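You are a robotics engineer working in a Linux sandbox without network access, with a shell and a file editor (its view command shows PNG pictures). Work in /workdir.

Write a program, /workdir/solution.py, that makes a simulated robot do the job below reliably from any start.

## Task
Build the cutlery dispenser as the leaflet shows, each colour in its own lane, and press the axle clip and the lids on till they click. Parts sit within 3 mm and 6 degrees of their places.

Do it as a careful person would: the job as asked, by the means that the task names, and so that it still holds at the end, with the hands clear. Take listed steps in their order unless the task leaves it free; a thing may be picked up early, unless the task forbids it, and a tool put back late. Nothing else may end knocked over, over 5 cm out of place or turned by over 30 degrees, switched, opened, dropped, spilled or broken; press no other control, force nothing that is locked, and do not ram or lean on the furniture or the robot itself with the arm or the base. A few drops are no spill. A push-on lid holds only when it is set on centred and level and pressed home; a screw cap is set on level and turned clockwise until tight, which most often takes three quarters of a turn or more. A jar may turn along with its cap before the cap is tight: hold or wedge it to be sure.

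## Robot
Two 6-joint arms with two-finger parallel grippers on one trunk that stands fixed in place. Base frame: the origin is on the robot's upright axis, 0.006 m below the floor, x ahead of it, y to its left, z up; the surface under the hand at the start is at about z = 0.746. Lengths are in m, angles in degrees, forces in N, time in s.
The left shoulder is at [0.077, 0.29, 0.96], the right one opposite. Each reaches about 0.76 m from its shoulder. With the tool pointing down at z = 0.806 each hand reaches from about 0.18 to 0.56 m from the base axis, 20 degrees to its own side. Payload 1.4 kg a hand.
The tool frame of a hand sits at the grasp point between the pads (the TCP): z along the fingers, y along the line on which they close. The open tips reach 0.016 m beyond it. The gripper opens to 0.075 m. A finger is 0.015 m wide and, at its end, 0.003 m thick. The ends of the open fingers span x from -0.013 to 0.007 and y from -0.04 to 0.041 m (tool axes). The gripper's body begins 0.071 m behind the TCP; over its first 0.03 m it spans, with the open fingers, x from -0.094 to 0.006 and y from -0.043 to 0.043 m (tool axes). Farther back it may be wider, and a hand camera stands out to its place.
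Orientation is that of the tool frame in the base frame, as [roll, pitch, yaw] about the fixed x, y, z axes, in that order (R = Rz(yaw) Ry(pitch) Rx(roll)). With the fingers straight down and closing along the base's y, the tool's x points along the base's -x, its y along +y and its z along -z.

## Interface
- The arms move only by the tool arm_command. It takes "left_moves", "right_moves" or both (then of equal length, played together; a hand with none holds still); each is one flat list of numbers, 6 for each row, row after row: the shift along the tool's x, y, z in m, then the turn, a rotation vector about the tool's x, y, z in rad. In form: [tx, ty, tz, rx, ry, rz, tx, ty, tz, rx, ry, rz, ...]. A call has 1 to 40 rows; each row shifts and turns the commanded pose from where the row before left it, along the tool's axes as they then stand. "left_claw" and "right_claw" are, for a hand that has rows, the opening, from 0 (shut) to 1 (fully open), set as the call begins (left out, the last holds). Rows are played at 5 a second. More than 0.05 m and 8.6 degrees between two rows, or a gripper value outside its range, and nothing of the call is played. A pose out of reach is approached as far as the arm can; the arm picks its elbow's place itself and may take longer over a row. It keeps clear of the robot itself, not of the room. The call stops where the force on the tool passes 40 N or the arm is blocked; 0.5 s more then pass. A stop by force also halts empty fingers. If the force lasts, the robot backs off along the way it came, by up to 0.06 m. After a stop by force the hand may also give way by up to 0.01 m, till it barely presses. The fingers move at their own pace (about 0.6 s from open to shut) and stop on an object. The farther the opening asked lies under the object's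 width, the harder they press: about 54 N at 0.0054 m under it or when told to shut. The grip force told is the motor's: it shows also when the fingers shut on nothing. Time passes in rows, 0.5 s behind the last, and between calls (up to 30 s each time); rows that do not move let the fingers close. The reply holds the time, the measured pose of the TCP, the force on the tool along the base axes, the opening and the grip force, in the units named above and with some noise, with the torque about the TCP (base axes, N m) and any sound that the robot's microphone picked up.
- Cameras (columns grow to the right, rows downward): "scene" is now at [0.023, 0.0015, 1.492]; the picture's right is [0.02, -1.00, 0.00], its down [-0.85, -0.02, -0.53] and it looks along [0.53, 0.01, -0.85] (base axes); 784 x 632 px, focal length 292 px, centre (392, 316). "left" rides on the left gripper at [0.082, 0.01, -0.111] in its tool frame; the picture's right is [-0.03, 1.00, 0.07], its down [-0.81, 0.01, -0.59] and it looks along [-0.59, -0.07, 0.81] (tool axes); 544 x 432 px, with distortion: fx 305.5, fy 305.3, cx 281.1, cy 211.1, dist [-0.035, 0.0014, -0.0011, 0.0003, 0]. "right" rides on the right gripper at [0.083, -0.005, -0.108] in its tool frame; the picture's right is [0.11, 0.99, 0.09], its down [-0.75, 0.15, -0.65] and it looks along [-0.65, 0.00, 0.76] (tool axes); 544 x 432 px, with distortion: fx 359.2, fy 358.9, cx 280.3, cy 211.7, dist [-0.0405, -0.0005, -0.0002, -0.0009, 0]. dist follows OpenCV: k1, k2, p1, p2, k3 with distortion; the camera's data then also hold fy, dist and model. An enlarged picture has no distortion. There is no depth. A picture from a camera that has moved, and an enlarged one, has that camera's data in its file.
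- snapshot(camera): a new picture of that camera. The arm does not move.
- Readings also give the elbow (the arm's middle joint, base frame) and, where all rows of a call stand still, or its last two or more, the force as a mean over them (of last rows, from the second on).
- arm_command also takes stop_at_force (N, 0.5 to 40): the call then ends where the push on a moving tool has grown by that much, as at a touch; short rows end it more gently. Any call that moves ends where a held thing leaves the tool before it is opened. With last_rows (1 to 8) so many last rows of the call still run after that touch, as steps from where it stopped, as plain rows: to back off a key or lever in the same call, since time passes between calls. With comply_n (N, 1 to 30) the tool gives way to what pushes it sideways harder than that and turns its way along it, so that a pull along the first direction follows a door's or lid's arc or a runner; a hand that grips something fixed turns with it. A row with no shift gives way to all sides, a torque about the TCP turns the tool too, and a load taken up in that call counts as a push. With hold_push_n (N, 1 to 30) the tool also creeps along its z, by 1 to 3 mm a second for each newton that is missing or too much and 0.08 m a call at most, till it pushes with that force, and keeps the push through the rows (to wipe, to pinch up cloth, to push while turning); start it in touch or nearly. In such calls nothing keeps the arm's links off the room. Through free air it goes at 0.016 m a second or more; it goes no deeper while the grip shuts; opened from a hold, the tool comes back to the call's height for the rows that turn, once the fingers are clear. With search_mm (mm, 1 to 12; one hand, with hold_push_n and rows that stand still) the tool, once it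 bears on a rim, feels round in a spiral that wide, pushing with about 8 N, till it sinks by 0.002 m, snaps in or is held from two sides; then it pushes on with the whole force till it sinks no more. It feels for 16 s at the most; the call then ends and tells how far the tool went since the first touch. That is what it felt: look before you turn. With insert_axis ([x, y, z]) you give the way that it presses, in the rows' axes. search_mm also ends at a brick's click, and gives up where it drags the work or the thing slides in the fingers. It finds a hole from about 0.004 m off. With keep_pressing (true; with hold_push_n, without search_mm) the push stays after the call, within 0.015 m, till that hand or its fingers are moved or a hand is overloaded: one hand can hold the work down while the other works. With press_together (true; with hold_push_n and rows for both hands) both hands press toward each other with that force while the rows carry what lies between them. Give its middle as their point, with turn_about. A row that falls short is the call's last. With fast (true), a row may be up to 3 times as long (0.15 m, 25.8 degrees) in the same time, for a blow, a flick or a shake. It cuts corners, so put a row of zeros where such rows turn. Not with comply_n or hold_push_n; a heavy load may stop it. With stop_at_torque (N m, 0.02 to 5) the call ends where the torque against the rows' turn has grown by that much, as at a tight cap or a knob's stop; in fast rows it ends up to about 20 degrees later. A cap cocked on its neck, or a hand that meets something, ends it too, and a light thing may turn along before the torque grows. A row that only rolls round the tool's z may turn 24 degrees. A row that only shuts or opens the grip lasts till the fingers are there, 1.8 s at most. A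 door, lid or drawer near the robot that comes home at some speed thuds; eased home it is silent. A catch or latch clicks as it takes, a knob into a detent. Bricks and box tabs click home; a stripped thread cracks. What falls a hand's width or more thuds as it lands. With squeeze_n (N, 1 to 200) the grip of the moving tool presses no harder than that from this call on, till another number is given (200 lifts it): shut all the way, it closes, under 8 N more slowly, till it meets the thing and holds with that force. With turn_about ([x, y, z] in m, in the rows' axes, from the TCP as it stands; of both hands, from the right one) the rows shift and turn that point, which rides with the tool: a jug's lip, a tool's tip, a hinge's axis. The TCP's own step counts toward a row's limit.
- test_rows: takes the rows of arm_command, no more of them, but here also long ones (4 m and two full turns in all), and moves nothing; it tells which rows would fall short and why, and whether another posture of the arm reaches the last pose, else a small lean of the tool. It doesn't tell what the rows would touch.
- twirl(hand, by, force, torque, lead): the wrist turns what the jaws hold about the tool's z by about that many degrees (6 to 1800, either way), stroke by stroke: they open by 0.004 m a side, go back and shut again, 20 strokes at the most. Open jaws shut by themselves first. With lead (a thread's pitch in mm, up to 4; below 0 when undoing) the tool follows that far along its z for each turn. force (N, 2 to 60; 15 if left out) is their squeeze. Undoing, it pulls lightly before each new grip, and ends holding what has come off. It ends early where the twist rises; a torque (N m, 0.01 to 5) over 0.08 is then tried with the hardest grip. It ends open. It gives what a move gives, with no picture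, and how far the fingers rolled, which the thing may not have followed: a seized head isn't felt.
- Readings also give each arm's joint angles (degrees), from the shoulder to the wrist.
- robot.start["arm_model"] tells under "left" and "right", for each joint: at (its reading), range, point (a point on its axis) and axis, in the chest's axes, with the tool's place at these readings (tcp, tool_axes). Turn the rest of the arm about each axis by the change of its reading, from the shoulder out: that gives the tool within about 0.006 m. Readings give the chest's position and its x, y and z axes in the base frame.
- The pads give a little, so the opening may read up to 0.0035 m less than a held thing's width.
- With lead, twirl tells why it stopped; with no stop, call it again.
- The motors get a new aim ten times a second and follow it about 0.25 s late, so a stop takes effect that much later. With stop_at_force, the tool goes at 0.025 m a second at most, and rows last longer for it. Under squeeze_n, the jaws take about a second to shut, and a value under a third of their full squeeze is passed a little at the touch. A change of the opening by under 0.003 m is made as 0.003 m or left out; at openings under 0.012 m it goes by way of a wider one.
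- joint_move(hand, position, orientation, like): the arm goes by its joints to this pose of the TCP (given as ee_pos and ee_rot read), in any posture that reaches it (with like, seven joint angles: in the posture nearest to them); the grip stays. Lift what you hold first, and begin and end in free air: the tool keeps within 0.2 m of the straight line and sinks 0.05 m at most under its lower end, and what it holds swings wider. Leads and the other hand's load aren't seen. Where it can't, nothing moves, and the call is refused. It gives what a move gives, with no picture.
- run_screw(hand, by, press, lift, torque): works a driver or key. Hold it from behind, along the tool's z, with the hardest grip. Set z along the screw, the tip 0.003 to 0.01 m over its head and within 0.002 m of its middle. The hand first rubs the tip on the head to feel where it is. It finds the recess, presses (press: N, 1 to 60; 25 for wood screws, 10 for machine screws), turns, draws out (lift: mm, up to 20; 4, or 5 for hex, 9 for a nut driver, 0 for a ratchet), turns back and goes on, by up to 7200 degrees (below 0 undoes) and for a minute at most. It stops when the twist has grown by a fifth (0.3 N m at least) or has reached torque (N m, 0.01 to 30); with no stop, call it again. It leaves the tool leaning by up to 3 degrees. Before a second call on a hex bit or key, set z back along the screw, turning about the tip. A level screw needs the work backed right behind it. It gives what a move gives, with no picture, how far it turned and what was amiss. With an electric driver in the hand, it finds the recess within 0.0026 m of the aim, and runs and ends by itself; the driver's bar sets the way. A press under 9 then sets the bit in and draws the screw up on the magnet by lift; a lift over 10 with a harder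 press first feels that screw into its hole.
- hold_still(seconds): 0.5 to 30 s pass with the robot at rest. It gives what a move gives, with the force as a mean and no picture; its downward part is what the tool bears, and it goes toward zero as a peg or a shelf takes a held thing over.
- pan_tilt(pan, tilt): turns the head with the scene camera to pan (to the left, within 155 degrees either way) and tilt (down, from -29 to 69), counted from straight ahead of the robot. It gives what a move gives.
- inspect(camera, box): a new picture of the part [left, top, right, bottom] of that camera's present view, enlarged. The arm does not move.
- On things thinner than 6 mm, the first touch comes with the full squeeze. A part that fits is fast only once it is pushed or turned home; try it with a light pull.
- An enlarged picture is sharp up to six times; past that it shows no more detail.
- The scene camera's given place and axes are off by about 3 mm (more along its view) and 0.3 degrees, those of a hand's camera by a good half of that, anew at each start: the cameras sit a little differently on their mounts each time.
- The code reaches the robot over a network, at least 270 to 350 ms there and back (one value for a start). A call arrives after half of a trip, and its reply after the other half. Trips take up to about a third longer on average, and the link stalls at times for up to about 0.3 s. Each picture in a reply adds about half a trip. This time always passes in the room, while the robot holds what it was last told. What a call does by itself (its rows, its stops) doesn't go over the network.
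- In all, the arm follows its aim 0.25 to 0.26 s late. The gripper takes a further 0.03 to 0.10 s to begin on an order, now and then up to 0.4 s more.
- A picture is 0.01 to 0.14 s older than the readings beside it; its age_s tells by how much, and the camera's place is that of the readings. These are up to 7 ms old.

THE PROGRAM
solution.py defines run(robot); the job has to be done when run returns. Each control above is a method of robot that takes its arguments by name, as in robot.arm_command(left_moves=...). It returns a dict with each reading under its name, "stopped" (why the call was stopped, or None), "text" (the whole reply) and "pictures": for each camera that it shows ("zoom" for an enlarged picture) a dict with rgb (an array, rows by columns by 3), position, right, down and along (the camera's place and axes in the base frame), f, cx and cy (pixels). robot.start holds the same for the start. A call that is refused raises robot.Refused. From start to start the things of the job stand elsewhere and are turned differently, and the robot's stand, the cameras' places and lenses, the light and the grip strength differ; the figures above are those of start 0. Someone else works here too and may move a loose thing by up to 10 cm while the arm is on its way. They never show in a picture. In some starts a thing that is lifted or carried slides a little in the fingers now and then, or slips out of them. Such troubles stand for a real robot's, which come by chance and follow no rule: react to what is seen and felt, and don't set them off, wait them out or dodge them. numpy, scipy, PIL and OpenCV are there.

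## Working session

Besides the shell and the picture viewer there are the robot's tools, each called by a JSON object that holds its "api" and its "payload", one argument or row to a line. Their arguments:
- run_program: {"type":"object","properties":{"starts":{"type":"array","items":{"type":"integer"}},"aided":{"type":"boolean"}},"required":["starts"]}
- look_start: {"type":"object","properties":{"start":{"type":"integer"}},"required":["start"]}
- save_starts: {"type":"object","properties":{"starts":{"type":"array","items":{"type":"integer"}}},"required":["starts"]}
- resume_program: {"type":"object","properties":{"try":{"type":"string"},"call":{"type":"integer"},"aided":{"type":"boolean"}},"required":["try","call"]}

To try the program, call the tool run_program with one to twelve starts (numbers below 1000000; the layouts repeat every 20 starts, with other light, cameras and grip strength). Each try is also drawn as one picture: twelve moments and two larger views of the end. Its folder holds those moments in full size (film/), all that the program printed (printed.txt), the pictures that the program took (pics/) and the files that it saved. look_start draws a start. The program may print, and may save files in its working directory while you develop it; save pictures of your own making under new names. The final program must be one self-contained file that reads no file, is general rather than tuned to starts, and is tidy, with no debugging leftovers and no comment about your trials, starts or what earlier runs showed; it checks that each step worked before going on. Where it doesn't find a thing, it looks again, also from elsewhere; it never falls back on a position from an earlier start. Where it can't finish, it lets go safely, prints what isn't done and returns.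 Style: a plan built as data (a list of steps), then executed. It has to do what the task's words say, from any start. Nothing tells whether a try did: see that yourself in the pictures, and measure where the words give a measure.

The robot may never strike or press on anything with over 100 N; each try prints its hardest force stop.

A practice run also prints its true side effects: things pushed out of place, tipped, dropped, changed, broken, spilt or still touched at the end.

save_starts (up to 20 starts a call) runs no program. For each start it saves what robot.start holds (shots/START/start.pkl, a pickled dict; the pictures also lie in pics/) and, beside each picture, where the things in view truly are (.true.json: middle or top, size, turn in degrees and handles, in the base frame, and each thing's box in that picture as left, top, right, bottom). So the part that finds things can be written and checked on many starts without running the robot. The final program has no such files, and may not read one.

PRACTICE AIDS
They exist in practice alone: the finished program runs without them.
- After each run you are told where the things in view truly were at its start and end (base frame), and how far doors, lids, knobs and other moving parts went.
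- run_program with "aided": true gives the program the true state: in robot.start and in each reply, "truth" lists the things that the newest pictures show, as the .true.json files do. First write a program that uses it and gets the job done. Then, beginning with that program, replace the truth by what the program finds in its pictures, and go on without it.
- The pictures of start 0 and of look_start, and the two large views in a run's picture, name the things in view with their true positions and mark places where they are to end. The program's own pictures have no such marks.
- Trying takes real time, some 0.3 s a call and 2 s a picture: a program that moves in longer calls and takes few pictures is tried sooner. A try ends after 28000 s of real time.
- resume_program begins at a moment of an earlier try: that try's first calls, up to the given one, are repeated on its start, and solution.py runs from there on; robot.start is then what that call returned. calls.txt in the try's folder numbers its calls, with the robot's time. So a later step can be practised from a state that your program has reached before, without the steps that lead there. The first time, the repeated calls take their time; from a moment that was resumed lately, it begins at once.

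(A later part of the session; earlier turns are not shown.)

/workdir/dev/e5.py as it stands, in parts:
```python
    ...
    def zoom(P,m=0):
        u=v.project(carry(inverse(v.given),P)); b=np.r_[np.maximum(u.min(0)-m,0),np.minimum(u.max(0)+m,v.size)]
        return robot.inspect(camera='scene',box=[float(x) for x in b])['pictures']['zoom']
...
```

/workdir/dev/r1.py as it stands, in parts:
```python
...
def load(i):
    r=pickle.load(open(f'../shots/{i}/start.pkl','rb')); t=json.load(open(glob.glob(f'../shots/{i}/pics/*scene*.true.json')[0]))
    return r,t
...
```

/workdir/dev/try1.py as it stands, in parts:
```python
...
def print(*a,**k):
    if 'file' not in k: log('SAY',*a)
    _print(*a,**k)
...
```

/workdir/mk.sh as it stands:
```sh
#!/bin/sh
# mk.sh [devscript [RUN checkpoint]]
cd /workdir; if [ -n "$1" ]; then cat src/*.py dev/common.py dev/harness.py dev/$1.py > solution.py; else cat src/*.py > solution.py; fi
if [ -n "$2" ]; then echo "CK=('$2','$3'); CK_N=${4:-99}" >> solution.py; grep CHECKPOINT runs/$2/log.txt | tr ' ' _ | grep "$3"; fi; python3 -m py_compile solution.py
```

View /workdir/runs/052_start147/film.png

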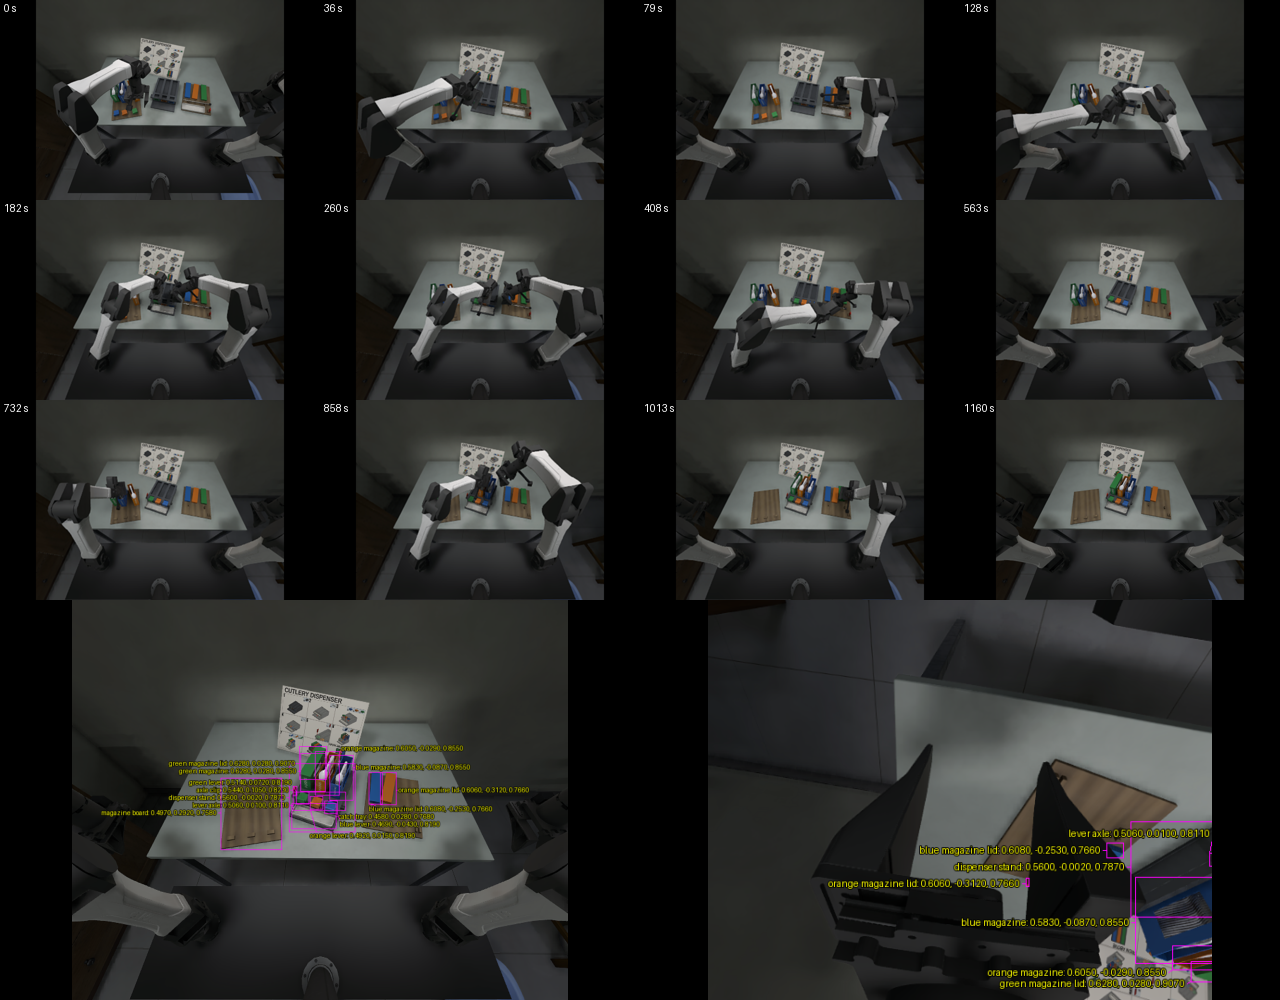

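```bash
cd /workdir && cp solution.py tmp/final052.py; ls runs/052_start147/pics | wc -l; ls runs/052_start147/pics | tail -5; tail -3 runs/052_start147/calls.txt; ls runs/052_start147/film
```

```text
538
684_zoom.png
685_zoom.json
685_zoom.png
686_zoom.json
686_zoom.png
628 1157.0 s inspect
629 1158.3 s inspect
630 1159.7 s inspect
00_0s.png
01_36s.png
02_79s.png
03_128s.png
04_182s.png
05_260s.png
06_408s.png
07_563s.png
08_732s.png
09_858s.png
10_1013s.png
11_1160s.png
```

```bash
cd /workdir && ls runs/052_start147/pics | grep right.png | tail -22 | tr '\n' ' '; python3 - <<'E'
import cv2,glob,numpy as np
f=sorted(glob.glob('runs/052_start147/pics/*right.png'))[-4:]+sorted(glob.glob('runs/052_start147/pics/*zoom.png'))[-1:]
print(f)
I=[cv2.resize(cv2.imread(x),(544,432)) for x in f]; I.append(I[0]*0)
cv2.imwrite('tmp/m.jpg',np.vstack([np.hstack(I[:3]),np.hstack(I[3:])]))
E
./mk.sh try1
```

```text
552_right.png 556_right.png 565_right.png 570_right.png 581_right.png 587_right.png 593_right.png 595_right.png 597_right.png 604_right.png 606_right.png 608_right.png 623_right.png 626_right.png 629_right.png 640_right.png 644_right.png 649_right.png 656_right.png 673_right.png 675_right.png 677_right.png ['runs/052_start147/pics/656_right.png', 'runs/052_start147/pics/673_right.png', 'runs/052_start147/pics/675_right.png', 'runs/052_start147/pics/677_right.png', 'runs/052_start147/pics/686_zoom.png']
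```

View /workdir/tmp/m.jpg

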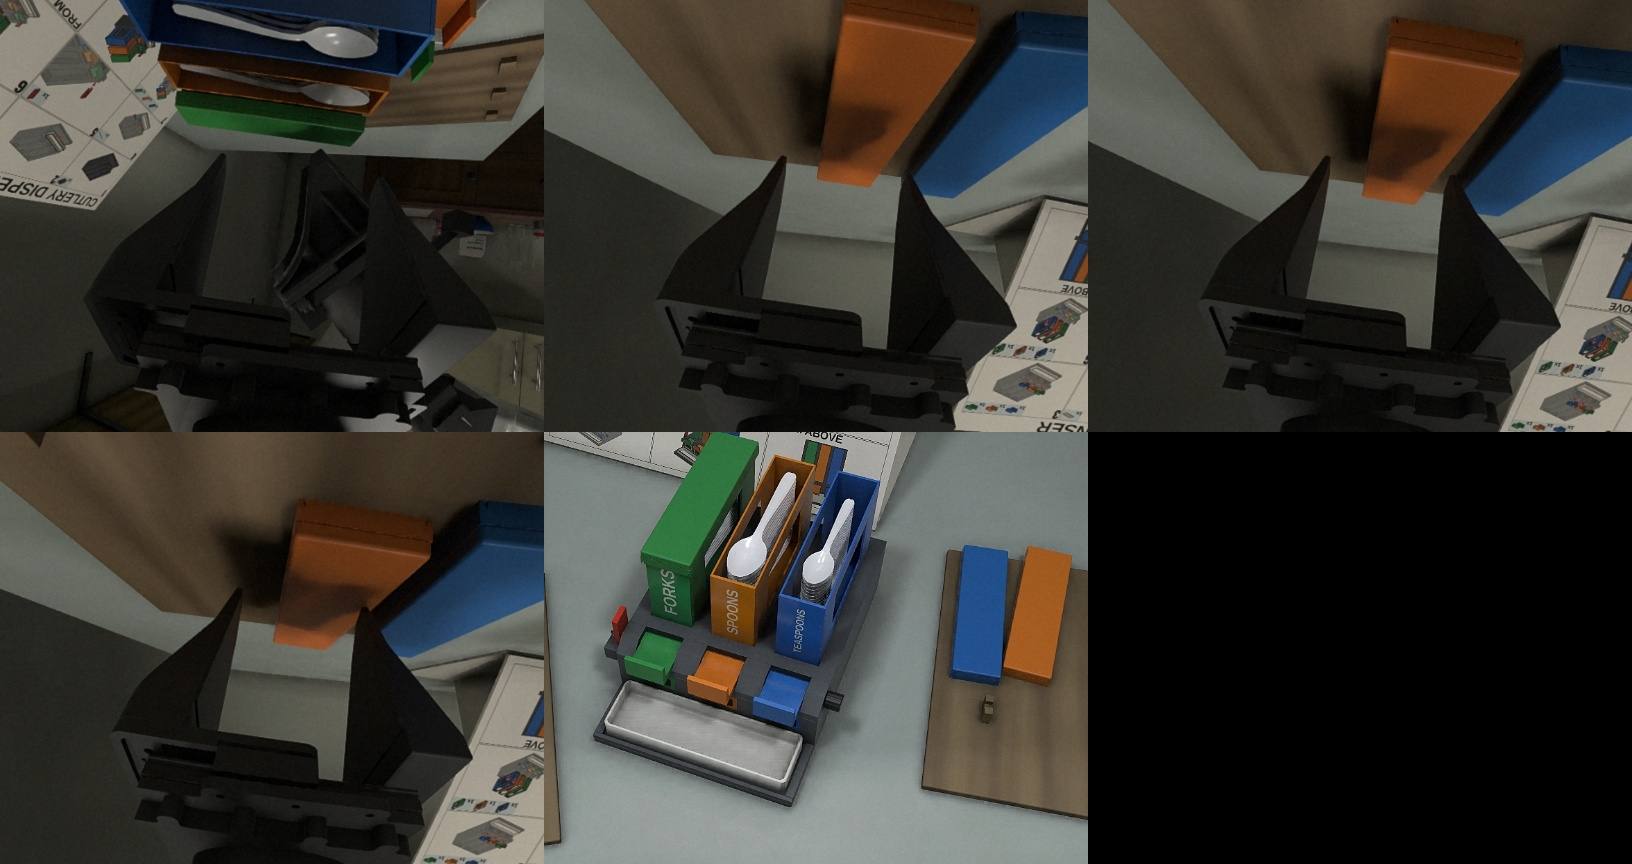

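{"api": "run_program", "payload": {
  "starts": [147,167,187,196,163]
}}

```text
start 147: the program ran to its end; ended at 1262 s after 677 calls; force stops 0; side effects: none; picture: runs/053_start147/film.png
truly, at the start (base frame, m): dispenser stand middle [0.55, -0.039, 0.787], turned -103.0 degrees; catch tray middle [0.419, -0.266, 0.769], turned 78.0 degrees; green lever middle [0.393, 0.201, 0.774], turned -66.0 degrees; green magazine middle [0.561, 0.381, 0.81], turned 105.0 degrees; orange lever middle [0.379, 0.279, 0.774], turned -69.0 degrees; orange magazine middle [0.563, 0.225, 0.81], turned 115.0 degrees; blue lever middle [0.375, 0.342, 0.774], turned -72.0 degrees; blue magazine middle [0.556, 0.311, 0.81], turned 99.0 degrees; lever axle middle [0.473, -0.305, 0.774], turned 168.0 degrees; green magazine lid middle [0.581, -0.39, 0.766], turned 78.0 degrees; orange magazine lid middle [0.591, -0.318, 0.766], turned 73.0 degrees; blue magazine lid middle [0.608, -0.253, 0.766], turned 78.0 degrees; axle clip middle [0.393, -0.388, 0.778], turned 78.0 degrees; magazine board middle [0.498, 0.288, 0.758], turned -79.0 degrees; axle board middle [0.531, -0.318, 0.763], turned -102.0 degrees
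truly, at the end (base frame, m): dispenser stand middle [0.553, -0.029, 0.787], turned -104.0 degrees; catch tray middle [0.447, -0.011, 0.768], turned -104.0 degrees; green lever middle [0.498, 0.039, 0.819], turned -104.0 degrees; green magazine middle [0.616, 0.01, 0.855], turned 76.0 degrees; orange lever middle [0.483, -0.02, 0.819], turned -104.0 degrees; orange magazine middle [0.602, -0.051, 0.855], turned 76.0 degrees; blue lever middle [0.468, -0.081, 0.819], turned -104.0 degrees; blue magazine middle [0.586, -0.111, 0.855], turned 76.0 degrees; lever axle middle [0.499, -0.024, 0.811], turned 166.0 degrees; green magazine lid middle [0.616, 0.01, 0.907], turned -104.0 degrees; orange magazine lid middle [0.602, -0.051, 0.907], turned 76.0 degrees; blue magazine lid middle [0.586, -0.111, 0.907], turned 76.0 degrees; axle clip middle [0.524, 0.076, 0.823], turned 76.0 degrees; magazine board middle [0.496, 0.294, 0.758], turned -81.0 degrees; axle board middle [0.531, -0.318, 0.763], turned -102.0 degrees
The dispenser is built.

start 167: the program ran to its end; ended at 987 s after 534 calls; force stops 0; side effects: none; picture: runs/053_start167/film.png
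truly, at the start (base frame, m): dispenser stand middle [0.55, -0.039, 0.787], turned -103.0 degrees; catch tray middle [0.419, -0.266, 0.769], turned 78.0 degrees; green lever middle [0.393, 0.201, 0.774], turned -66.0 degrees; green magazine middle [0.561, 0.381, 0.81], turned 105.0 degrees; orange lever middle [0.379, 0.279, 0.774], turned -69.0 degrees; orange magazine middle [0.563, 0.225, 0.81], turned 115.0 degrees; blue lever middle [0.375, 0.342, 0.774], turned -72.0 degrees; blue magazine middle [0.556, 0.311, 0.81], turned 99.0 degrees; lever axle middle [0.473, -0.305, 0.774], turned 168.0 degrees; green magazine lid middle [0.581, -0.39, 0.766], turned 78.0 degrees; orange magazine lid middle [0.591, -0.318, 0.766], turned 73.0 degrees; axle clip middle [0.393, -0.388, 0.778], turned 78.0 degrees; magazine board middle [0.498, 0.288, 0.758], turned -79.0 degrees; axle board middle [0.531, -0.318, 0.763], turned -102.0 degrees
truly, at the end (base frame, m): dispenser stand middle [0.553, -0.03, 0.787], turned -104.0 degrees; catch tray middle [0.449, -0.011, 0.768], turned -104.0 degrees; green lever middle [0.498, 0.039, 0.819], turned -104.0 degrees; green magazine middle [0.46, 0.336, 0.779], turned 110.0 degrees; orange lever middle [0.483, -0.021, 0.819], turned -104.0 degrees; orange magazine middle [0.602, -0.051, 0.855], turned 76.0 degrees; blue lever middle [0.467, -0.081, 0.819], turned -105.0 degrees; blue magazine middle [0.586, -0.111, 0.855], turned 76.0 degrees; lever axle middle [0.498, -0.024, 0.811], turned 166.0 degrees; green magazine lid middle [0.581, -0.39, 0.766], turned 78.0 degrees; orange magazine lid middle [0.591, -0.318, 0.766], turned 73.0 degrees; blue magazine lid middle [0.608, -0.253, 0.766], turned 78.0 degrees; axle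 clip middle [0.524, 0.075, 0.823], turned 75.0 degrees; magazine board middle [0.497, 0.293, 0.758], turned -81.0 degrees; axle board middle [0.531, -0.317, 0.763], turned -102.0 degrees
put in the tray: the right arm was stopped: stopped in row 4 (right hand): the held thing left the tool; the commanded pose is now the measured one
put in the tray: the fingers missed the tray
put in the green magazine: the left arm was stopped: stopped in row 12 (left hand): the held thing left the tool; the commanded pose is now the measured one
put in the green magazine: no grip serves for the green magazine
put in the green magazine: no grip serves for the green magazine
put in the green magazine: no grip serves for the green magazine
put in the green magazine: no grip serves for the green magazine
put in the green magazine: no grip serves for the green magazine
Not done: put in the green magazine; press on the green lid; press on the orange lid; press on the blue lid; confirm the tray

start 187: the program ran to its end; ended at 1155 s after 623 calls; force stops 0; side effects: none; picture: runs/053_start187/film.png
truly, at the start (base frame, m): dispenser stand middle [0.55, -0.039, 0.787], turned -103.0 degrees; catch tray middle [0.419, -0.266, 0.769], turned 78.0 degrees; green lever middle [0.393, 0.201, 0.774], turned -66.0 degrees; green magazine middle [0.561, 0.381, 0.81], turned 105.0 degrees; orange lever middle [0.379, 0.279, 0.774], turned -69.0 degrees; orange magazine middle [0.563, 0.225, 0.81], turned 115.0 degrees; blue lever middle [0.375, 0.342, 0.774], turned -72.0 degrees; blue magazine middle [0.556, 0.311, 0.81], turned 99.0 degrees; lever axle middle [0.473, -0.305, 0.774], turned 168.0 degrees; green magazine lid middle [0.581, -0.39, 0.766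], turned 78.0 degrees; orange magazine lid middle [0.591, -0.318, 0.766], turned 73.0 degrees; blue magazine lid middle [0.608, -0.253, 0.766], turned 78.0 degrees; axle clip middle [0.393, -0.388, 0.778], turned 78.0 degrees; magazine board middle [0.498, 0.288, 0.758], turned -79.0 degrees; axle board middle [0.531, -0.318, 0.763], turned -102.0 degrees
truly, at the end (base frame, m): dispenser stand middle [0.551, -0.034, 0.787], turned -104.0 degrees; catch tray middle [0.445, -0.017, 0.768], turned -104.0 degrees; green lever middle [0.496, 0.034, 0.819], turned -104.0 degrees; green magazine middle [0.614, 0.005, 0.855], turned 76.0 degrees; orange lever middle [0.481, -0.027, 0.819], turned -104.0 degrees; orange magazine middle [0.599, -0.055, 0.855], turned 76.0 degrees; blue lever middle [0.466, -0.087, 0.819], turned -104.0 degrees; blue magazine middle [0.585, -0.116, 0.855], turned 76.0 degrees; lever axle middle [0.497, -0.03, 0.811], turned 166.0 degrees; green magazine lid middle [0.614, 0.005, 0.907], turned -104.0 degrees; orange magazine lid middle [0.599, -0.055, 0.907], turned 76.0 degrees; blue magazine lid middle [0.585, -0.116, 0.907], turned 76.0 degrees; axle clip middle [0.521, 0.07, 0.823], turned 77.0 degrees; magazine board middle [0.497, 0.292, 0.758], turned -80.0 degrees; axle board middle [0.532, -0.318, 0.763], turned -102.0 degrees
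The dispenser is built.

start 196: the program ran to its end; ended at 1659 s after 917 calls; force stops 0; side effects: none; picture: runs/053_start196/film.png
truly, at the start (base frame, m): dispenser stand middle [0.584, -0.013, 0.785], turned -96.0 degrees; catch tray middle [0.358, -0.262, 0.766], turned 87.0 degrees; green lever middle [0.402, 0.209, 0.772], turned -92.0 degrees; green magazine middle [0.559, 0.183, 0.808], turned -91.0 degrees; orange lever middle [0.413, 0.281, 0.772], turned -114.0 degrees; orange magazine middle [0.572, 0.333, 0.808], turned 81.0 degrees; blue lever middle [0.409, 0.347, 0.772], turned -108.0 degrees; blue magazine middle [0.56, 0.245, 0.808], turned 85.0 degrees; lever axle middle [0.418, -0.292, 0.772], turned 177.0 degrees; green magazine lid middle [0.528, -0.292, 0.763], turned 82.0 degrees; orange magazine lid middle [0.544, -0.218, 0.763], turned -93.0 degrees; blue magazine lid middle [0.527, -0.368, 0.763], turned 78.0 degrees; axle clip middle [0.374, -0.382, 0.776], turned 93.0 degrees; magazine board middle [0.514, 0.27, 0.756], turned -96.0 degrees; axle board middle [0.478, -0.295, 0.76], turned -93.0 degrees
truly, at the end (base frame, m): dispenser stand middle [0.583, -0.014, 0.785], turned -96.0 degrees; catch tray middle [0.474, -0.013, 0.765], turned -96.0 degrees; green lever middle [0.517, 0.047, 0.818], turned -96.0 degrees; green magazine middle [0.642, 0.034, 0.854], turned -96.0 degrees; orange lever middle [0.511, -0.015, 0.818], turned -96.0 degrees; orange magazine middle [0.634, -0.028, 0.854], turned 84.0 degrees; blue lever middle [0.505, -0.078, 0.818], turned -95.0 degrees; blue magazine middle [0.629, -0.091, 0.854], turned 84.0 degrees; lever axle middle [0.527, -0.017, 0.81],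 turned 174.0 degrees; green magazine lid middle [0.642, 0.034, 0.907], turned -96.0 degrees; orange magazine lid middle [0.634, -0.028, 0.907], turned -96.0 degrees; blue magazine lid middle [0.629, -0.091, 0.907], turned 84.0 degrees; axle clip middle [0.538, 0.087, 0.822], turned 83.0 degrees; axle board middle [0.478, -0.295, 0.76], turned -93.0 degrees
put in the blue magazine: the blue magazine is not in its place
press on the orange lid: the orange lid does not go in
The dispenser is built.

start 163: the program ran to its end; ended at 1287 s after 664 calls; force stops 0; side effects: none; picture: runs/053_start163/film.png
truly, at the start (base frame, m): dispenser stand middle [0.54, -0.014, 0.788], turned -93.0 degrees; catch tray middle [0.371, -0.287, 0.767], turned 92.0 degrees; green lever middle [0.383, 0.203, 0.772], turned -115.0 degrees; green magazine middle [0.573, 0.356, 0.813], turned 78.0 degrees; orange lever middle [0.372, 0.271, 0.772], turned -106.0 degrees; orange magazine middle [0.57, 0.266, 0.813], turned 81.0 degrees; blue lever middle [0.382, 0.369, 0.772], turned -97.0 degrees; blue magazine middle [0.547, 0.184, 0.813], turned -86.0 degrees; lever axle middle [0.442, -0.315, 0.773], turned -178.0 degrees; green magazine lid middle [0.569, -0.401, 0.764], turned 83.0 degrees; orange magazine lid middle [0.575, -0.225, 0.764], turned 99.0 degrees; blue magazine lid middle [0.587, -0.313, 0.764], turned 94.0 degrees; axle clip middle [0.376, -0.43, 0.778], turned 92.0 degrees; magazine board middle [0.498, 0.268, 0.754], turned -95.0 degrees; axle board middle [0.51, -0.312, 0.761], turned -88.0 degrees
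truly, at the end (base frame, m): dispenser stand middle [0.541, -0.009, 0.788], turned -95.0 degrees; catch tray middle [0.418, -0.009, 0.766], turned -95.0 degrees; green lever middle [0.464, 0.058, 0.825], turned -95.0 degrees; green magazine middle [0.605, 0.046, 0.867], turned 85.0 degrees; orange lever middle [0.459, -0.014, 0.825], turned -94.0 degrees; orange magazine middle [0.599, -0.025, 0.867], turned 86.0 degrees; blue lever middle [0.453, -0.084, 0.825], turned -95.0 degrees; blue magazine middle [0.594, -0.095, 0.867], turned -95.0 degrees; lever axle middle [0.478, -0.014, 0.816], turned 175.0 degrees; green magazine lid middle [0.605, 0.046, 0.926], turned 86.0 degrees; orange magazine lid middle [0.599, -0.025, 0.926], turned 85.0 degrees; blue magazine lid middle [0.594, -0.095, 0.926], turned 86.0 degrees; axle clip middle [0.487, 0.104, 0.83], turned 85.0 degrees; axle board middle [0.51, -0.312, 0.761], turned -88.0 degrees
truly, parts that move: brown carton left bottom flap turns from 90 (shut) to 0 (open) degrees: 0 at the start, 0 to 0 on the way, 0 at the end; brown carton right bottom flap turns from 90 (shut) to 0 (open) degrees: -0 at the start, -0 to -0 on the way, -0 at the end
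The dispenser is built.
```

```bash
cd /workdir && python3 - <<'E'
import json,glob,numpy as np
np.set_printoptions(precision=4,suppress=True)
for n in (593,595,597,604,606,608,673,675,677):
    j=json.load(open('runs/052_start147/pics/%d_right.json'%n)); print(n,j['position'],j['right'],j['along'])
E
sed -n '530,556p;604,622p' runs/052_start147/calls.txt | tr '\n' ';'; echo; grep -n -A14 'grasp orange lid' runs/053_start147/log.txt | cut -c1-150; ./st 053
```

```text
593 [0.3924, -0.3729, 0.8582] [0.1485, 0.9741, -0.1707] [0.9409, -0.1923, -0.2789]
595 [0.3941, -0.3708, 0.849] [0.1477, 0.9741, -0.1714] [0.94, -0.1922, -0.282]
597 [0.3944, -0.3695, 0.8284] [0.1538, 0.9735, -0.1692] [0.9446, -0.1952, -0.2639]
604 [0.3969, -0.3644, 0.8414] [0.1516, 0.9737, -0.1702] [0.9553, -0.1885, -0.2276]
606 [0.4001, -0.3613, 0.8326] [0.1504, 0.9731, -0.1746] [0.9563, -0.188, -0.224]
608 [0.4068, -0.3613, 0.815] [0.1612, 0.9724, -0.1691] [0.9658, -0.1906, -0.1756]
673 [0.4266, -0.2934, 0.8576] [0.2259, 0.9585, -0.1742] [0.9263, -0.2667, -0.2661]
675 [0.4249, -0.2917, 0.8487] [0.2291, 0.9561, -0.183] [0.9182, -0.2746, -0.2856]
677 [0.4302, -0.2898, 0.8264] [0.2391, 0.9561, -0.1697] [0.9289, -0.2761, -0.2469]
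530 957.0 s snapshot;531 959.1 s arm_command;532 961.3 s arm_command;533 961.7 s inspect;534 962.2 s snapshot;535 962.7 s snapshot;536 971.2 s arm_command;537 977.1 s arm_command;538 977.4 s inspect;539 982.7 s arm_command;540 983.0 s snapshot;541 984.9 s arm_command;542 985.3 s snapshot;543 987.7 s arm_command;544 988.0 s snapshot;545 989.9 s arm_command;546 991.6 s arm_command;547 994.1 s arm_command;548 998.5 s arm_command;549 998.9 s inspect;550 1004.4 s arm_command;551 1004.8 s snapshot;552 1006.8 s arm_command;553 1007.1 s snapshot;554 1009.3 s arm_command;555 1009.6 s snapshot;556 1011.5 s arm_command;604 1109.0 s arm_command;605 1110.3 s arm_command;606 1110.6 s inspect;607 1111.2 s snapshot;608 1113.5 s arm_command;609 1115.4 s arm_command;610 1117.3 s arm_command;611 1119.3 s arm_command;612 1121.8 s arm_command;613 1124.2 s arm_command;614 1131.3 s arm_command;615 1131.7 s inspect;616 1137.7 s arm_command;617 1138.1 s snapshot;618 1140.0 s arm_command;619 1140.4 s snapshot;620 1142.7 s arm_command;621 1143.0 s snapshot;622 1144.9 s arm_command;
856:1031    grasp orange lid right 0.8 grip([-50.   0.   3.] z[ 0.71  0.   -0.71] c1.6)
857-1037     mv r 15  err [-0.1 -0.4  0.5  0.2  0.2  0.1] F [-0.  0.  2.] 
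858-1037     fit #234 stand 0.82 (r0.83/27) d0.9 a0.1, blue lid 0.79
859-1037     fit #234 orange li 0.88 (r0.88/123) d0.3 a0.1
860-1037     fit #234 orange li 0.88 (r0.88/123) d0.3 a0.1
861-1039     mv r 2  err [ 0.1 -0.1  0.   0.2 -0.  -0.3] F [-0. -1.  2.] 
862-1039     fit #235 stand 0.84 (r0.85/27) d0.1 a0.0, blue lid 0.74
863-1039     fit #235 orange li 0.87 (r0.87/113) d0.2 a0.1
864-1039     fit #235 orange li 0.87 (r0.87/113) d0.2 a0.1
865-1042     mv r 4  err [-0.1 -0.1  0.4 -0.5 -0.3 -0.2] F [0. 1. 1.] 
866-1042     fit #236 orange li 0.83 (r0.81/82) d0.2 a0.0
867-1044      mv r 2  err [ 0.   0.1 -0.2 -0.1  0.1 -0.4] F [-1.  0.  2.] 
868-1046      mv r 2  err [ 0.  -0.1 -0.1 -0.1  0.  -0.1] F [-0. -0.  1.] 
869-1047      mv r 2  err [-0.1 -0.1  0.1  0.3 -0.1 -0. ] F [-0.  0.  2.] 
870-1049      mv r 2  err [-0.   0.   0.  -0.4  0.   0.1] F [-1. -0.  1.] 
== 053_start147
 66 tray; 133 lev; 199 lev; 276 lev; 365 axle; 500 clip; 578 mag; 671 mag; 753 mag; 882 lid; 920 HO;1024 lid;1135 lid;1260 SAY The dispenser is built.;1260 end;
== 053_start163
 78 tray; 150 lev; 233 lev; 318 lev; 410 axle; 597 clip; 672 mag; 760 mag; 852 mag; 975 lid;1074 lid;1191 lid;1285 SAY The dispenser is built.;1285 end;
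== 053_start167
 65 tray; 121 TEXT ['stopped in row 4 (right hand): the held thing left the tool; the commanded pose is now the measure; 122 ! the right arm was stopped: stopped in row 4 (right hand): the held thing left the tool; the commanded p; 172 ! the fingers missed the tray; 248 lev; 335 lev; 406 lev; 498 axle; 650 clip; 730 mag; 832 mag; 923 mag; 967 TEXT ['heard: thud', 'stopped in row 12 (left hand): the held thing left the tool; the commanded pose is ; 968 ! the left arm was stopped: stopped in row 12 (left hand): the held thing left the tool; the commanded po; 973 ! no grip serves for the mag; 973 ! no grip serves for the mag; 973 ! no grip serves for the mag; 973 ! no grip serves for the mag; 973 ! no grip serves for the mag; 973 ! put in the green magazine; press on the green lid; press on the orange lid; press on the blue lid; conf; 973 end;
== 053_start187
 66 tray; 131 lev; 210 lev; 278 lev; 364 axle; 496 clip; 575 mag; 654 mag; 751 mag; 832 lid; 867 HO; 972 lid;1059 lid;1153 SAY The dispenser is built.;1153 end;
== 053_start196
 67 tray; 137 lev; 225 lev; 389 lev; 496 axle; 621 clip; 707 mag; 800 ! the blue magazine is not in its place; 930 mag;1014 mag;1101 TEXT ["left hand out of reach, approached as far as the arm can: row 1 (row 1: the arm can't take that po;1105 lid;1141 HO;1245 lid;1461 ! the orange lid does not go in;1541 lid;1657 SAY The dispenser is built.;1657 end;
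```

```bash
cd /workdir && cat src/b_models.py | sed -n 75,215p; ls runs/053_start167/v/*.view | tail -1
```

```text
    "lever": [spin(y=-13), spin(y=159), spin(x=90), spin(x=-90), spin(y=-90)],
    "axle": [spin(x=-1.5)],
    "clip": [pose(), spin(x=-90), spin(y=90)],
    "magazine": [pose(), spin(x=90), spin(y=90)],
    "lid": [pose(), spin(x=90)],
}

# The rests that stay on the boards when a part is taken.
RESTS = {
    "lever": Shape([box((-42, -24), (-17, 17), (-9, 0.2))]),
    "axle": Shape([box((-12, 12), (y - 6, y + 6), (-17, 5)) for y in (40, 182)]),
    "clip": Shape([box((-13, 13), (sign * 3.3, sign * 13), (0, 14)) for sign in (-1, 1)]),
}


@dataclass(frozen=True)
class Part:
    kind: str
    colour: str = "plain"

    def __str__(self):
        return f"{self.colour} {self.kind}" if self.colour in COLOURS else self.kind

    @property
    def shape(self):
        return SHAPES[self.kind]


STAND, TRAY, AXLE, CLIP = Part("stand"), Part("tray"), Part("axle"), Part("clip", "red")
LEVERS, MAGAZINES, LIDS = ([Part(kind, colour) for colour in COLOURS] for kind in ("lever", "magazine", "lid"))
AXLE_HEAD = AXLE.shape.pieces[0].mean(0)
KIT = [STAND, *LIDS, *MAGAZINES, *LEVERS, TRAY, AXLE, CLIP]


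# ---------------------------------------------------------------- the robot's body

SIDES = ("left", "right")
JOINTS = [0, 1, 3, 4, 5, 6]
FULL_OPENING, FULL_SQUEEZE = 0.075, 200
FINGER_CORNER = np.array([5.6, 0, 16]) * MM
FINGER_SECTIONS = (  # z, x from and to, inner and outer face
    (16, -4, 5.6, 0, 2.8), (7.1, -13.6, 5.9, 0.1, 4.2), (-10.5, -28.7, 5.9, 0.8, 7.5), (-64.4, -78.4, 6.7, 4.5, 28.9))


def other(side):
    return SIDES[1 - SIDES.index(side)]


def inward(side):
    """The sign of a turn, or of a step along y, toward the other hand."""
    return -1 if side == "left" else 1


def finger_shape(sign):
    sections = [box((x0, x1), (sign * inner, sign * outer), [z]) for z, x0, x1, inner, outer in FINGER_SECTIONS]
    return Shape([np.vstack(pair) for pair in zip(sections, sections[1:])], spacing=1)


FINGERS = {sign: finger_shape(sign) for sign in (1, -1)}
PALM = Shape([box((-94, 8), (-52, 52), (-103, -62)), box((-76, -12), (-32, 32), (-200, -103)),
              prism([(-12, -108), (-12, -140), (85, -130), (85, -112)], (-8, 8))], spacing=6)
RAIL = Solid([box((-94, 9), (-75, 75), (-100, -58))])
CAMERA_CASE = Shape([box((-14, 14), (-13, 13), (-24, 1))], spacing=6)
PEDESTAL = Shape([box((-100, 178), (-450, 450), (500, 856)), box((-100, 50), (-50, 50), (850, 1500))]
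                 + [box((0, 122), (y - 55, y + 55), (850, 1010)) for y in (-300, 300)], spacing=12)
LIMBS = {  # by joint, from that joint's point in the home posture
    1: Shape([box((-40, 40), (-48, 48), (-40, 305))], spacing=9),
    2: Shape([box((-40, 280), (-42, 42), (20, 98))], spacing=9),
    3: Shape([box((-35, 100), (-36, 36), (-108, 35))], spacing=9),
}


def hand_at(position, yaw=0.0, tilt=0.0):
    """A tool frame with the fingers down, tilted outward and then turned about the upright."""
    return shift(*position) @ spin(z=yaw) @ spin(y=180 - tilt)


class Chain:
    """An arm's geometry: a swivel, three parallel hinges, a side hinge and a roll."""

    HOME = np.radians([0, 0, 90, 90, 90, 0])
    STRAIGHT_ELBOW = 20 * DEG

    def __init__(self, model, chest):
        self.limits = np.radians(model["range"])[JOINTS]
        self.limits[2, 0] = self.STRAIGHT_ELBOW
        self.axes = unit(np.array(model["axis"])[JOINTS])
        self.points = np.array(model["point"])[JOINTS] + chest
        homing = self.links(2 * self.HOME - np.radians(model["at"])[JOINTS])
        self.axes, self.points = self._hinges(homing)
        self.home_tool = homing[-1] @ from_axes(model["tool_axes"], np.add(model["tcp"], chest))

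    def _hinges(self, links):
        return (np.einsum("nij,nj->ni", links[:, :3, :3], self.axes),
                np.einsum("nij,nj->ni", links[:, :3, :3], self.points) + links[:, :3, 3])

    def links(self, angles):
        """How each link has moved from the home posture, for one posture or many."""
        vectors = (angles - self.HOME)[..., None] * self.axes
        moves = np.tile(np.eye(4), vectors.shape[:-1] + (1, 1))
        moves[..., :3, :3] = Rotation.from_rotvec(vectors.reshape(-1, 3)).as_matrix().reshape(vectors.shape + (3,))
        moves[..., :3, 3] = self.points - np.einsum("...nij,nj->...ni", moves[..., :3, :3], self.points)
        for joint in range(1, 6):
            moves[..., joint, :, :] = moves[..., joint - 1, :, :] @ moves[..., joint, :, :]
        return moves

    def tool(self, angles):
        return self.links(angles)[..., -1, :, :] @ self.home_tool

    def screws(self, angles):
        """Columns: the tool's motion in the base frame for each joint."""
        axes, points = self._hinges(self.links(angles))
        return np.vstack([np.cross(points, axes).T, axes.T])

    def solve(self, frames):
        """The posture for one tool frame or many; not a number where it is too far."""
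        def lean(vector):
            return math.atan2(vector[0], vector[2])

        swivel, shoulder, elbow, wrist, knuckle, _ = self.points
        upper, fore, drop = elbow - shoulder, wrist - elbow, wrist[2] - knuckle[2]
        moves = frames @ inverse(self.home_tool)
        centre = moves[..., :3, :3] @ (wrist - drop * UP) + moves[..., :3, 3] - swivel
        bearing = np.arctan2(centre[..., 1], centre[..., 0])
        rest = Rotation.from_rotvec(-bearing[..., None] * UP).as_matrix() @ moves[..., :3, :3]
        pitch = np.arctan2(rest[..., 0, 2], rest[..., 2, 2])
        out = np.hypot(centre[..., 0], centre[..., 1]) + drop * np.sin(pitch) - (shoulder - swivel)[0]
        high = centre[..., 2] + drop * np.cos(pitch) - (shoulder - swivel)[2]
        a, b = np.linalg.norm(upper), np.linalg.norm(fore)
        cosine = (out ** 2 + high ** 2 - a * a - b * b) / (2 * a * b)
        bend = np.arccos(np.where(np.abs(cosine) < 1, cosine, np.nan))
        lift = np.arctan2(out, high) - np.arctan2(b * np.sin(bend), a + b * cosine) - lean(upper)
        bend = bend + lean(upper) - lean(fore)
        turns = np.stack([bearing, lift, bend, pitch - lift - bend, -np.arcsin(np.clip(rest[..., 1, 2], -1, 1)),
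                          np.arctan2(rest[..., 1, 0], rest[..., 1, 1])], axis=-1)
        return self.HOME + turns * np.sign(self.axes.sum(1))

    def slack(self, angles):
        """How many degrees each posture keeps from the joints' limits."""
        room = np.minimum(angles - self.limits[:, 0], self.limits[:, 1] - angles).min(-1) / DEG
        return np.nan_to_num(room, nan=-90.0)
runs/053_start167/v/219.view
```

```bash
cd /workdir && grep -l "not where it was sent" runs/*/printed.txt; grep -h TEXT runs/04[0-2]*/log.txt runs/053*/log.txt | sed -E 's/^ *[0-9]+ +//; s/[0-9.]+/N/g' | cut -c1-260 | sort | uniq -c | sort -rn | head -12; python3 - <<'E'
import json,glob,numpy as np,os
calls=[l.split() for l in open('runs/052_start147/calls.txt')]
for f in sorted(glob.glob('runs/052_start147/pics/*_right.json')):
    j=json.load(open(f)); n=int(os.path.basename(f)[:3])
    if n==593: print(j)
E
```

```text
runs/023_start20/printed.txt
runs/030_start46/printed.txt
runs/030_start51/printed.txt
runs/030_start59/printed.txt
runs/034_start56/printed.txt
runs/034_start60/printed.txt
runs/034_start74/printed.txt
runs/037_start83/printed.txt
runs/037_start98/printed.txt
runs/040_start107/printed.txt
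runs/052_start147/printed.txt
    108 TEXT ['heard: snap'] None
      8 TEXT ["left hand out of reach, approached as far as the arm can: row N (row N: the arm can't take that pose from this posture; short by N m and N degrees)"] None
      1 TEXT ['stopped in row N (right hand): the held thing left the tool; the commanded pose is now the measured one'] stopped in row N (right hand): the held thing left the tool; the commanded pose is now the measured one
      1 TEXT ['stopped in row N (left hand): the held thing left the tool; the commanded pose is now the measured one'] stopped in row N (left hand): the held thing left the tool; the commanded pose is now the measured one
      1 TEXT ['left hand out of reach, approached as far as the arm can: row N (row N: the arm would meet the other arm; short by N m and N degrees)'] None
      1 TEXT ['heard: thud', 'stopped in row N (left hand): the held thing left the tool; the commanded pose is now the measured one'] stopped in row N (left hand): the held thing left the tool; the commanded pose is now the measured one
      1 TEXT ["right hand out of reach, approached as far as the arm can: row N (row N: the arm can't take that pose from this posture; short by N m and N degrees)"] None
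{'position': [0.3924, -0.3729, 0.8582], 'right': [0.1485, 0.9741, -0.1707], 'down': [0.3045, 0.1192, 0.945], 'along': [0.9409, -0.1923, -0.2789], 'f': 307.0, 'cx': 272.1, 'cy': 207.7, 'fy': 307.5, 'dist': [-0.0899, 0.0364, -0.0021, -0.0017, 0], 'model': 'radial', 'age_s': 0.044}
```

```bash
cd /workdir && grep -B9 -A3 "not where it was sent" runs/040_start107/log.txt | grep -v ' fit ' | cut -c1-150; echo; grep -h -B2 -A3 "out of reach" runs/04[0-2]*/log.txt | grep -v ' fit ' | sed -E 's/approached as far as the arm can: row . .row .: the arm//' | cut -c1-150 | head -64
```

```text
 184    watch [-6.9  0.5 44.4  4.1 17.9 -0.1] sd [2.1 1.2 3.8 0.9 2.3 1. ]
 189    mv l 10  err [-0.3  1.4  0.6 -4.1 -0.1 -0.4] F [ 0. -1.  4.] [-12.    6.6  33.4   4.2   1.8   0.3]
 189    watch [-20.8   9.7  13.3   5.1  15.8   0.5] sd [0.8 3.9 1.9 0.9 2.7 1.1]
 189  SAY put in the green lever: the left arm is not where it was sent
 189  recover
 191   fingers (0, 200) 0.0367 54.3
 193   mv l 5 T0 err [-0.4 -0.8 -0.1  0.1 -0.4 -0.4] F [-0.  1. -3.] [-35.5   5.7  46.8   5.4  15.9   0.7]

 922    watch [ 0.7 -1.2 -0.5  0.1 -0.  -0.1] sd [0.7 0.7 0.6 0.2 0.4 0.4]
 922   let_go left stand
 926     TEXT ["left hand out of reach,  can't take that pose from this posture; short by 0.0 m and 4.0 degrees)"] None
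 927    fingers (np.float64(0.053844846335699595),) 0.0538 0.1
 927   check left orange magazine
 929    mv l 5  err [ 0.  -0.2  0.1  0.2  0.   0. ] F [ 1.  0. -2.] 
--
1115    watch [ 0.4 -0.7 -0.6  0.5  0.2  0. ] sd [0.5 0.3 0.5 0.2 0.2 0.2]
1115   let_go left stand
1119     TEXT ["left hand out of reach,  can't take that pose from this posture; short by 0.0 m and 4.0 degrees)"] None
1120    fingers (np.float64(0.05377085448431104),) 0.0537 0.0
1120   check left green magazine
1123    mv l 5  err [ 0.   0.4 -0.1  0.5 -0.1 -0. ] F [-1. -0. -2.] 
--
 774    watch [0.3 0.4 0.5 0.3 0.1 0.3] sd [0.5 0.4 0.4 0.2 0.2 0.1]
 774   let_go left stand
 777     TEXT ["left hand out of reach,  can't take that pose from this posture; short by 0.0 m and 4.0 degrees)"] None
 778    fingers (np.float64(0.05711169150920768),) 0.057 0.0
 778   check left blue magazine
 780    mv l 5  err [ 0.   0.   0.3  0.3  0.1 -0. ] F [ 0.  0. -3.] 
--
 599      mv r 3 T0 err [ 0.1 -0.  -0.  -0.1 -0.5  0.1] F [ 4. -1. -1.] [-0.6 -2.1 -0.9 -0.   1.   0.3]
 599     push r [0. 0. 0.] F [4.4, -1.2, -1.0] tip [ 556.4 -170.   817.6] rot [-0.1  0.4  0.1] [-0.6 -2.1 -0.9 -0.   1.   0.3]
 601      TEXT ["right hand out of reach,  can't take that pose from this posture; short by 0.0 m and 3.0 degrees)"] None
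 602     fingers (np.float64(0.02940020182939684),) 0.0294 0.1
 604    mv r 5  err [ 0.1 -0.1  0.   0.2  0.1  0. ] F [ 5.  0. -1.] 
 604   find_in_bores axle
--
1010    mv l 2 T0 err [ 0.   0.3  0.  -0.4 -0.5  0.4] F [ 7. -4. -2.] [ 2.5 -1.1 21.4  2.3 -1.7  0.1]
1012    mv l 3 T0 err [ 0.4 -0.3  0.7 -0.   0.   0.1] F [ 7. -5. -2.] [-1.4 -0.9 19.7  2.7 -2.8  0.3]
1013     TEXT ['left hand out of reach,  would meet the other arm; short by 0.014 m and 2.0 degrees)'] None
1013  SAY put in the green magazine: the left arm was stopped: out of reach
1013  recover
1014   fingers (0, 200) 0.0437 49.7
1014   back_out left green magazine
--
 846   leave left orange magazine
 846    let_go left stand
 850      TEXT ["left hand out of reach,  can't take that pose from this posture; short by 0.0 m and 4.0 degrees)"] None
 851     fingers (np.float64(0.05872954325944073),) 0.0587 0.1
 853    mv l 5  err [-0.1  0.7 -0.5  0.9 -0.6 -0. ] F [-0.  0. -2.] 
--
 381   leave left blue lever
 381    let_go left stand
 384      TEXT ["left hand out of reach,  can't take that pose from this posture; short by 0.0 m and 3.0 degrees)"] None
 385     fingers (np.float64(0.05313552753183269),) 0.0533 0.1
 387    mv l 5  err [-0.  -0.2  0.2  0.1  0.1  0.1] F [-0.  0. -3.] 
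--
 908   leave left orange magazine
 908    let_go left stand
 912      TEXT ["left hand out of reach,  can't take that pose from this posture; short by 0.0 m and 4.0 degrees)"] None
 913     fingers (np.float64(0.055451101562358274),) 0.0552 0.1
 915    mv l 5  err [ 0.1  0.1 -0.1  0.2  0.1  0.1] F [-0.  0. -3.] 
--
 997   leave left green magazine
 997    let_go left stand
1001      TEXT ["left hand out of reach,  can't take that pose from this posture; short by 0.0 m and 3.0 degrees)"] None
1002     fingers (np.float64(0.05543519578298958),) 0.0552 0.0
1005    mv l 5  err [ 0.   0.   0.3  0.2  0.  -0. ] F [-1.  1. -2.] 
```

```bash
cd /workdir && python3 - <<'E'
import json,glob,numpy as np,os
np.set_printoptions(precision=4,suppress=True)
R='runs/052_start147/'
calls=[l.split() for l in open(R+'calls.txt')]
pc=[c for c in calls if c[3] in('snapshot','inspect')]
fs=sorted(glob.glob(R+'pics/*.json')); print(len(pc),len(fs),[os.path.basename(f) for f in fs[:5]])
print([ (c[0],c[1]) for c in calls if c[3]=='joint_move'])
fs=fs[len(fs)-len(pc):]
for c,f in zip(pc,fs):
    if 'right' in f and 350<float(c[1])<720:
        j=json.load(open(f)); print(c[0],c[1],os.path.basename(f)[:3],j['position'],j['along'])
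E
```

```text
266 269 ['000_left.json', '000_right.json', '000_scene.json', '004_scene.json', '005_zoom.json']
[('1', '1.8'), ('2', '3.0'), ('388', '696.1')]
196 378.0 231 [0.4577, -0.4558, 0.8504] [0.1784, 0.9667, -0.1831]
198 380.4 233 [0.4584, -0.4514, 0.8419] [0.1761, 0.9682, -0.1778]
200 383.1 235 [0.4595, -0.4517, 0.8168] [0.1764, 0.9681, -0.1775]
208 402.0 244 [0.4269, -0.4046, 0.8729] [0.182, 0.9685, -0.1699]
211 405.8 247 [0.4292, -0.3924, 0.8478] [0.1918, 0.9672, -0.1664]
215 410.4 252 [0.4297, -0.3939, 0.8482] [0.1912, 0.9655, -0.1765]
222 419.9 259 [0.4305, -0.3824, 0.845] [0.1826, 0.9679, -0.1728]
225 423.4 262 [0.4237, -0.3945, 0.8498] [0.205, 0.9622, -0.1794]
228 426.4 265 [0.4256, -0.3876, 0.85] [0.205, 0.9609, -0.1859]
233 432.8 271 [0.4246, -0.385, 0.8497] [0.2057, 0.961, -0.1847]
236 435.8 274 [0.4243, -0.386, 0.8501] [0.2061, 0.9597, -0.1909]
243 445.3 281 [0.4242, -0.3751, 0.8491] [0.1982, 0.9606, -0.1949]
246 448.7 284 [0.4188, -0.3862, 0.8497] [0.2262, 0.9591, -0.1706]
249 451.7 287 [0.4195, -0.3817, 0.8503] [0.2278, 0.9555, -0.187]
253 456.3 292 [0.4193, -0.3786, 0.8498] [0.2226, 0.9564, -0.1894]
262 470.8 301 [0.4257, -0.3308, 0.8493] [0.2203, 0.9513, -0.2157]
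267 478.4 306 [0.415, -0.2882, 0.8593] [0.3119, 0.9148, -0.2564]
272 485.9 312 [0.4307, -0.2477, 0.8614] [0.3145, 0.9102, -0.2697]
279 506.8 320 [0.3912, -0.3564, 0.8758] [0.3292, 0.938, -0.1088]
281 509.2 322 [0.3919, -0.3542, 0.8628] [0.3219, 0.9414, -0.1014]
283 511.9 324 [0.3926, -0.3525, 0.8356] [0.3214, 0.9424, -0.0919]
291 523.7 332 [0.4076, -0.3089, 0.8348] [0.3258, 0.9407, -0.0947]
296 531.2 337 [0.4238, -0.2659, 0.8356] [0.3289, 0.939, -0.1006]
304 543.3 346 [0.433, -0.2406, 0.8365] [0.3256, 0.9394, -0.1077]
306 545.8 348 [0.4322, -0.2403, 0.8369] [0.3341, 0.9361, -0.11]
309 548.6 351 [0.4322, -0.2338, 0.8365] [0.335, 0.9372, -0.0973]
314 555.7 356 [0.432, -0.238, 0.8708] [0.3406, 0.934, -0.1078]
316 557.1 358 [0.432, -0.238, 0.8708] [0.3406, 0.934, -0.1078]
320 568.8 363 [0.3152, -0.3852, 0.9567] [0.6146, -0.1369, -0.7769]
322 571.1 365 [0.3118, -0.3828, 0.9438] [0.6057, -0.1331, -0.7845]
324 573.8 367 [0.3108, -0.383, 0.9204] [0.6053, -0.1335, -0.7847]
332 589.3 375 [0.3905, -0.1318, 0.9252] [0.1895, -0.632, -0.7514]
355 647.5 400 [0.4336, -0.1544, 0.9269] [0.3563, 0.9272, -0.1152]
358 651.8 403 [0.4336, -0.1544, 0.9269] [0.3564, 0.9272, -0.1152]
361 654.8 406 [0.4336, -0.1544, 0.9269] [0.3564, 0.9272, -0.1152]
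368 664.4 414 [0.4336, -0.1544, 0.9269] [0.3564, 0.9272, -0.1152]
379 680.6 425 [0.4336, -0.1544, 0.9269] [0.3564, 0.9272, -0.1152]
```

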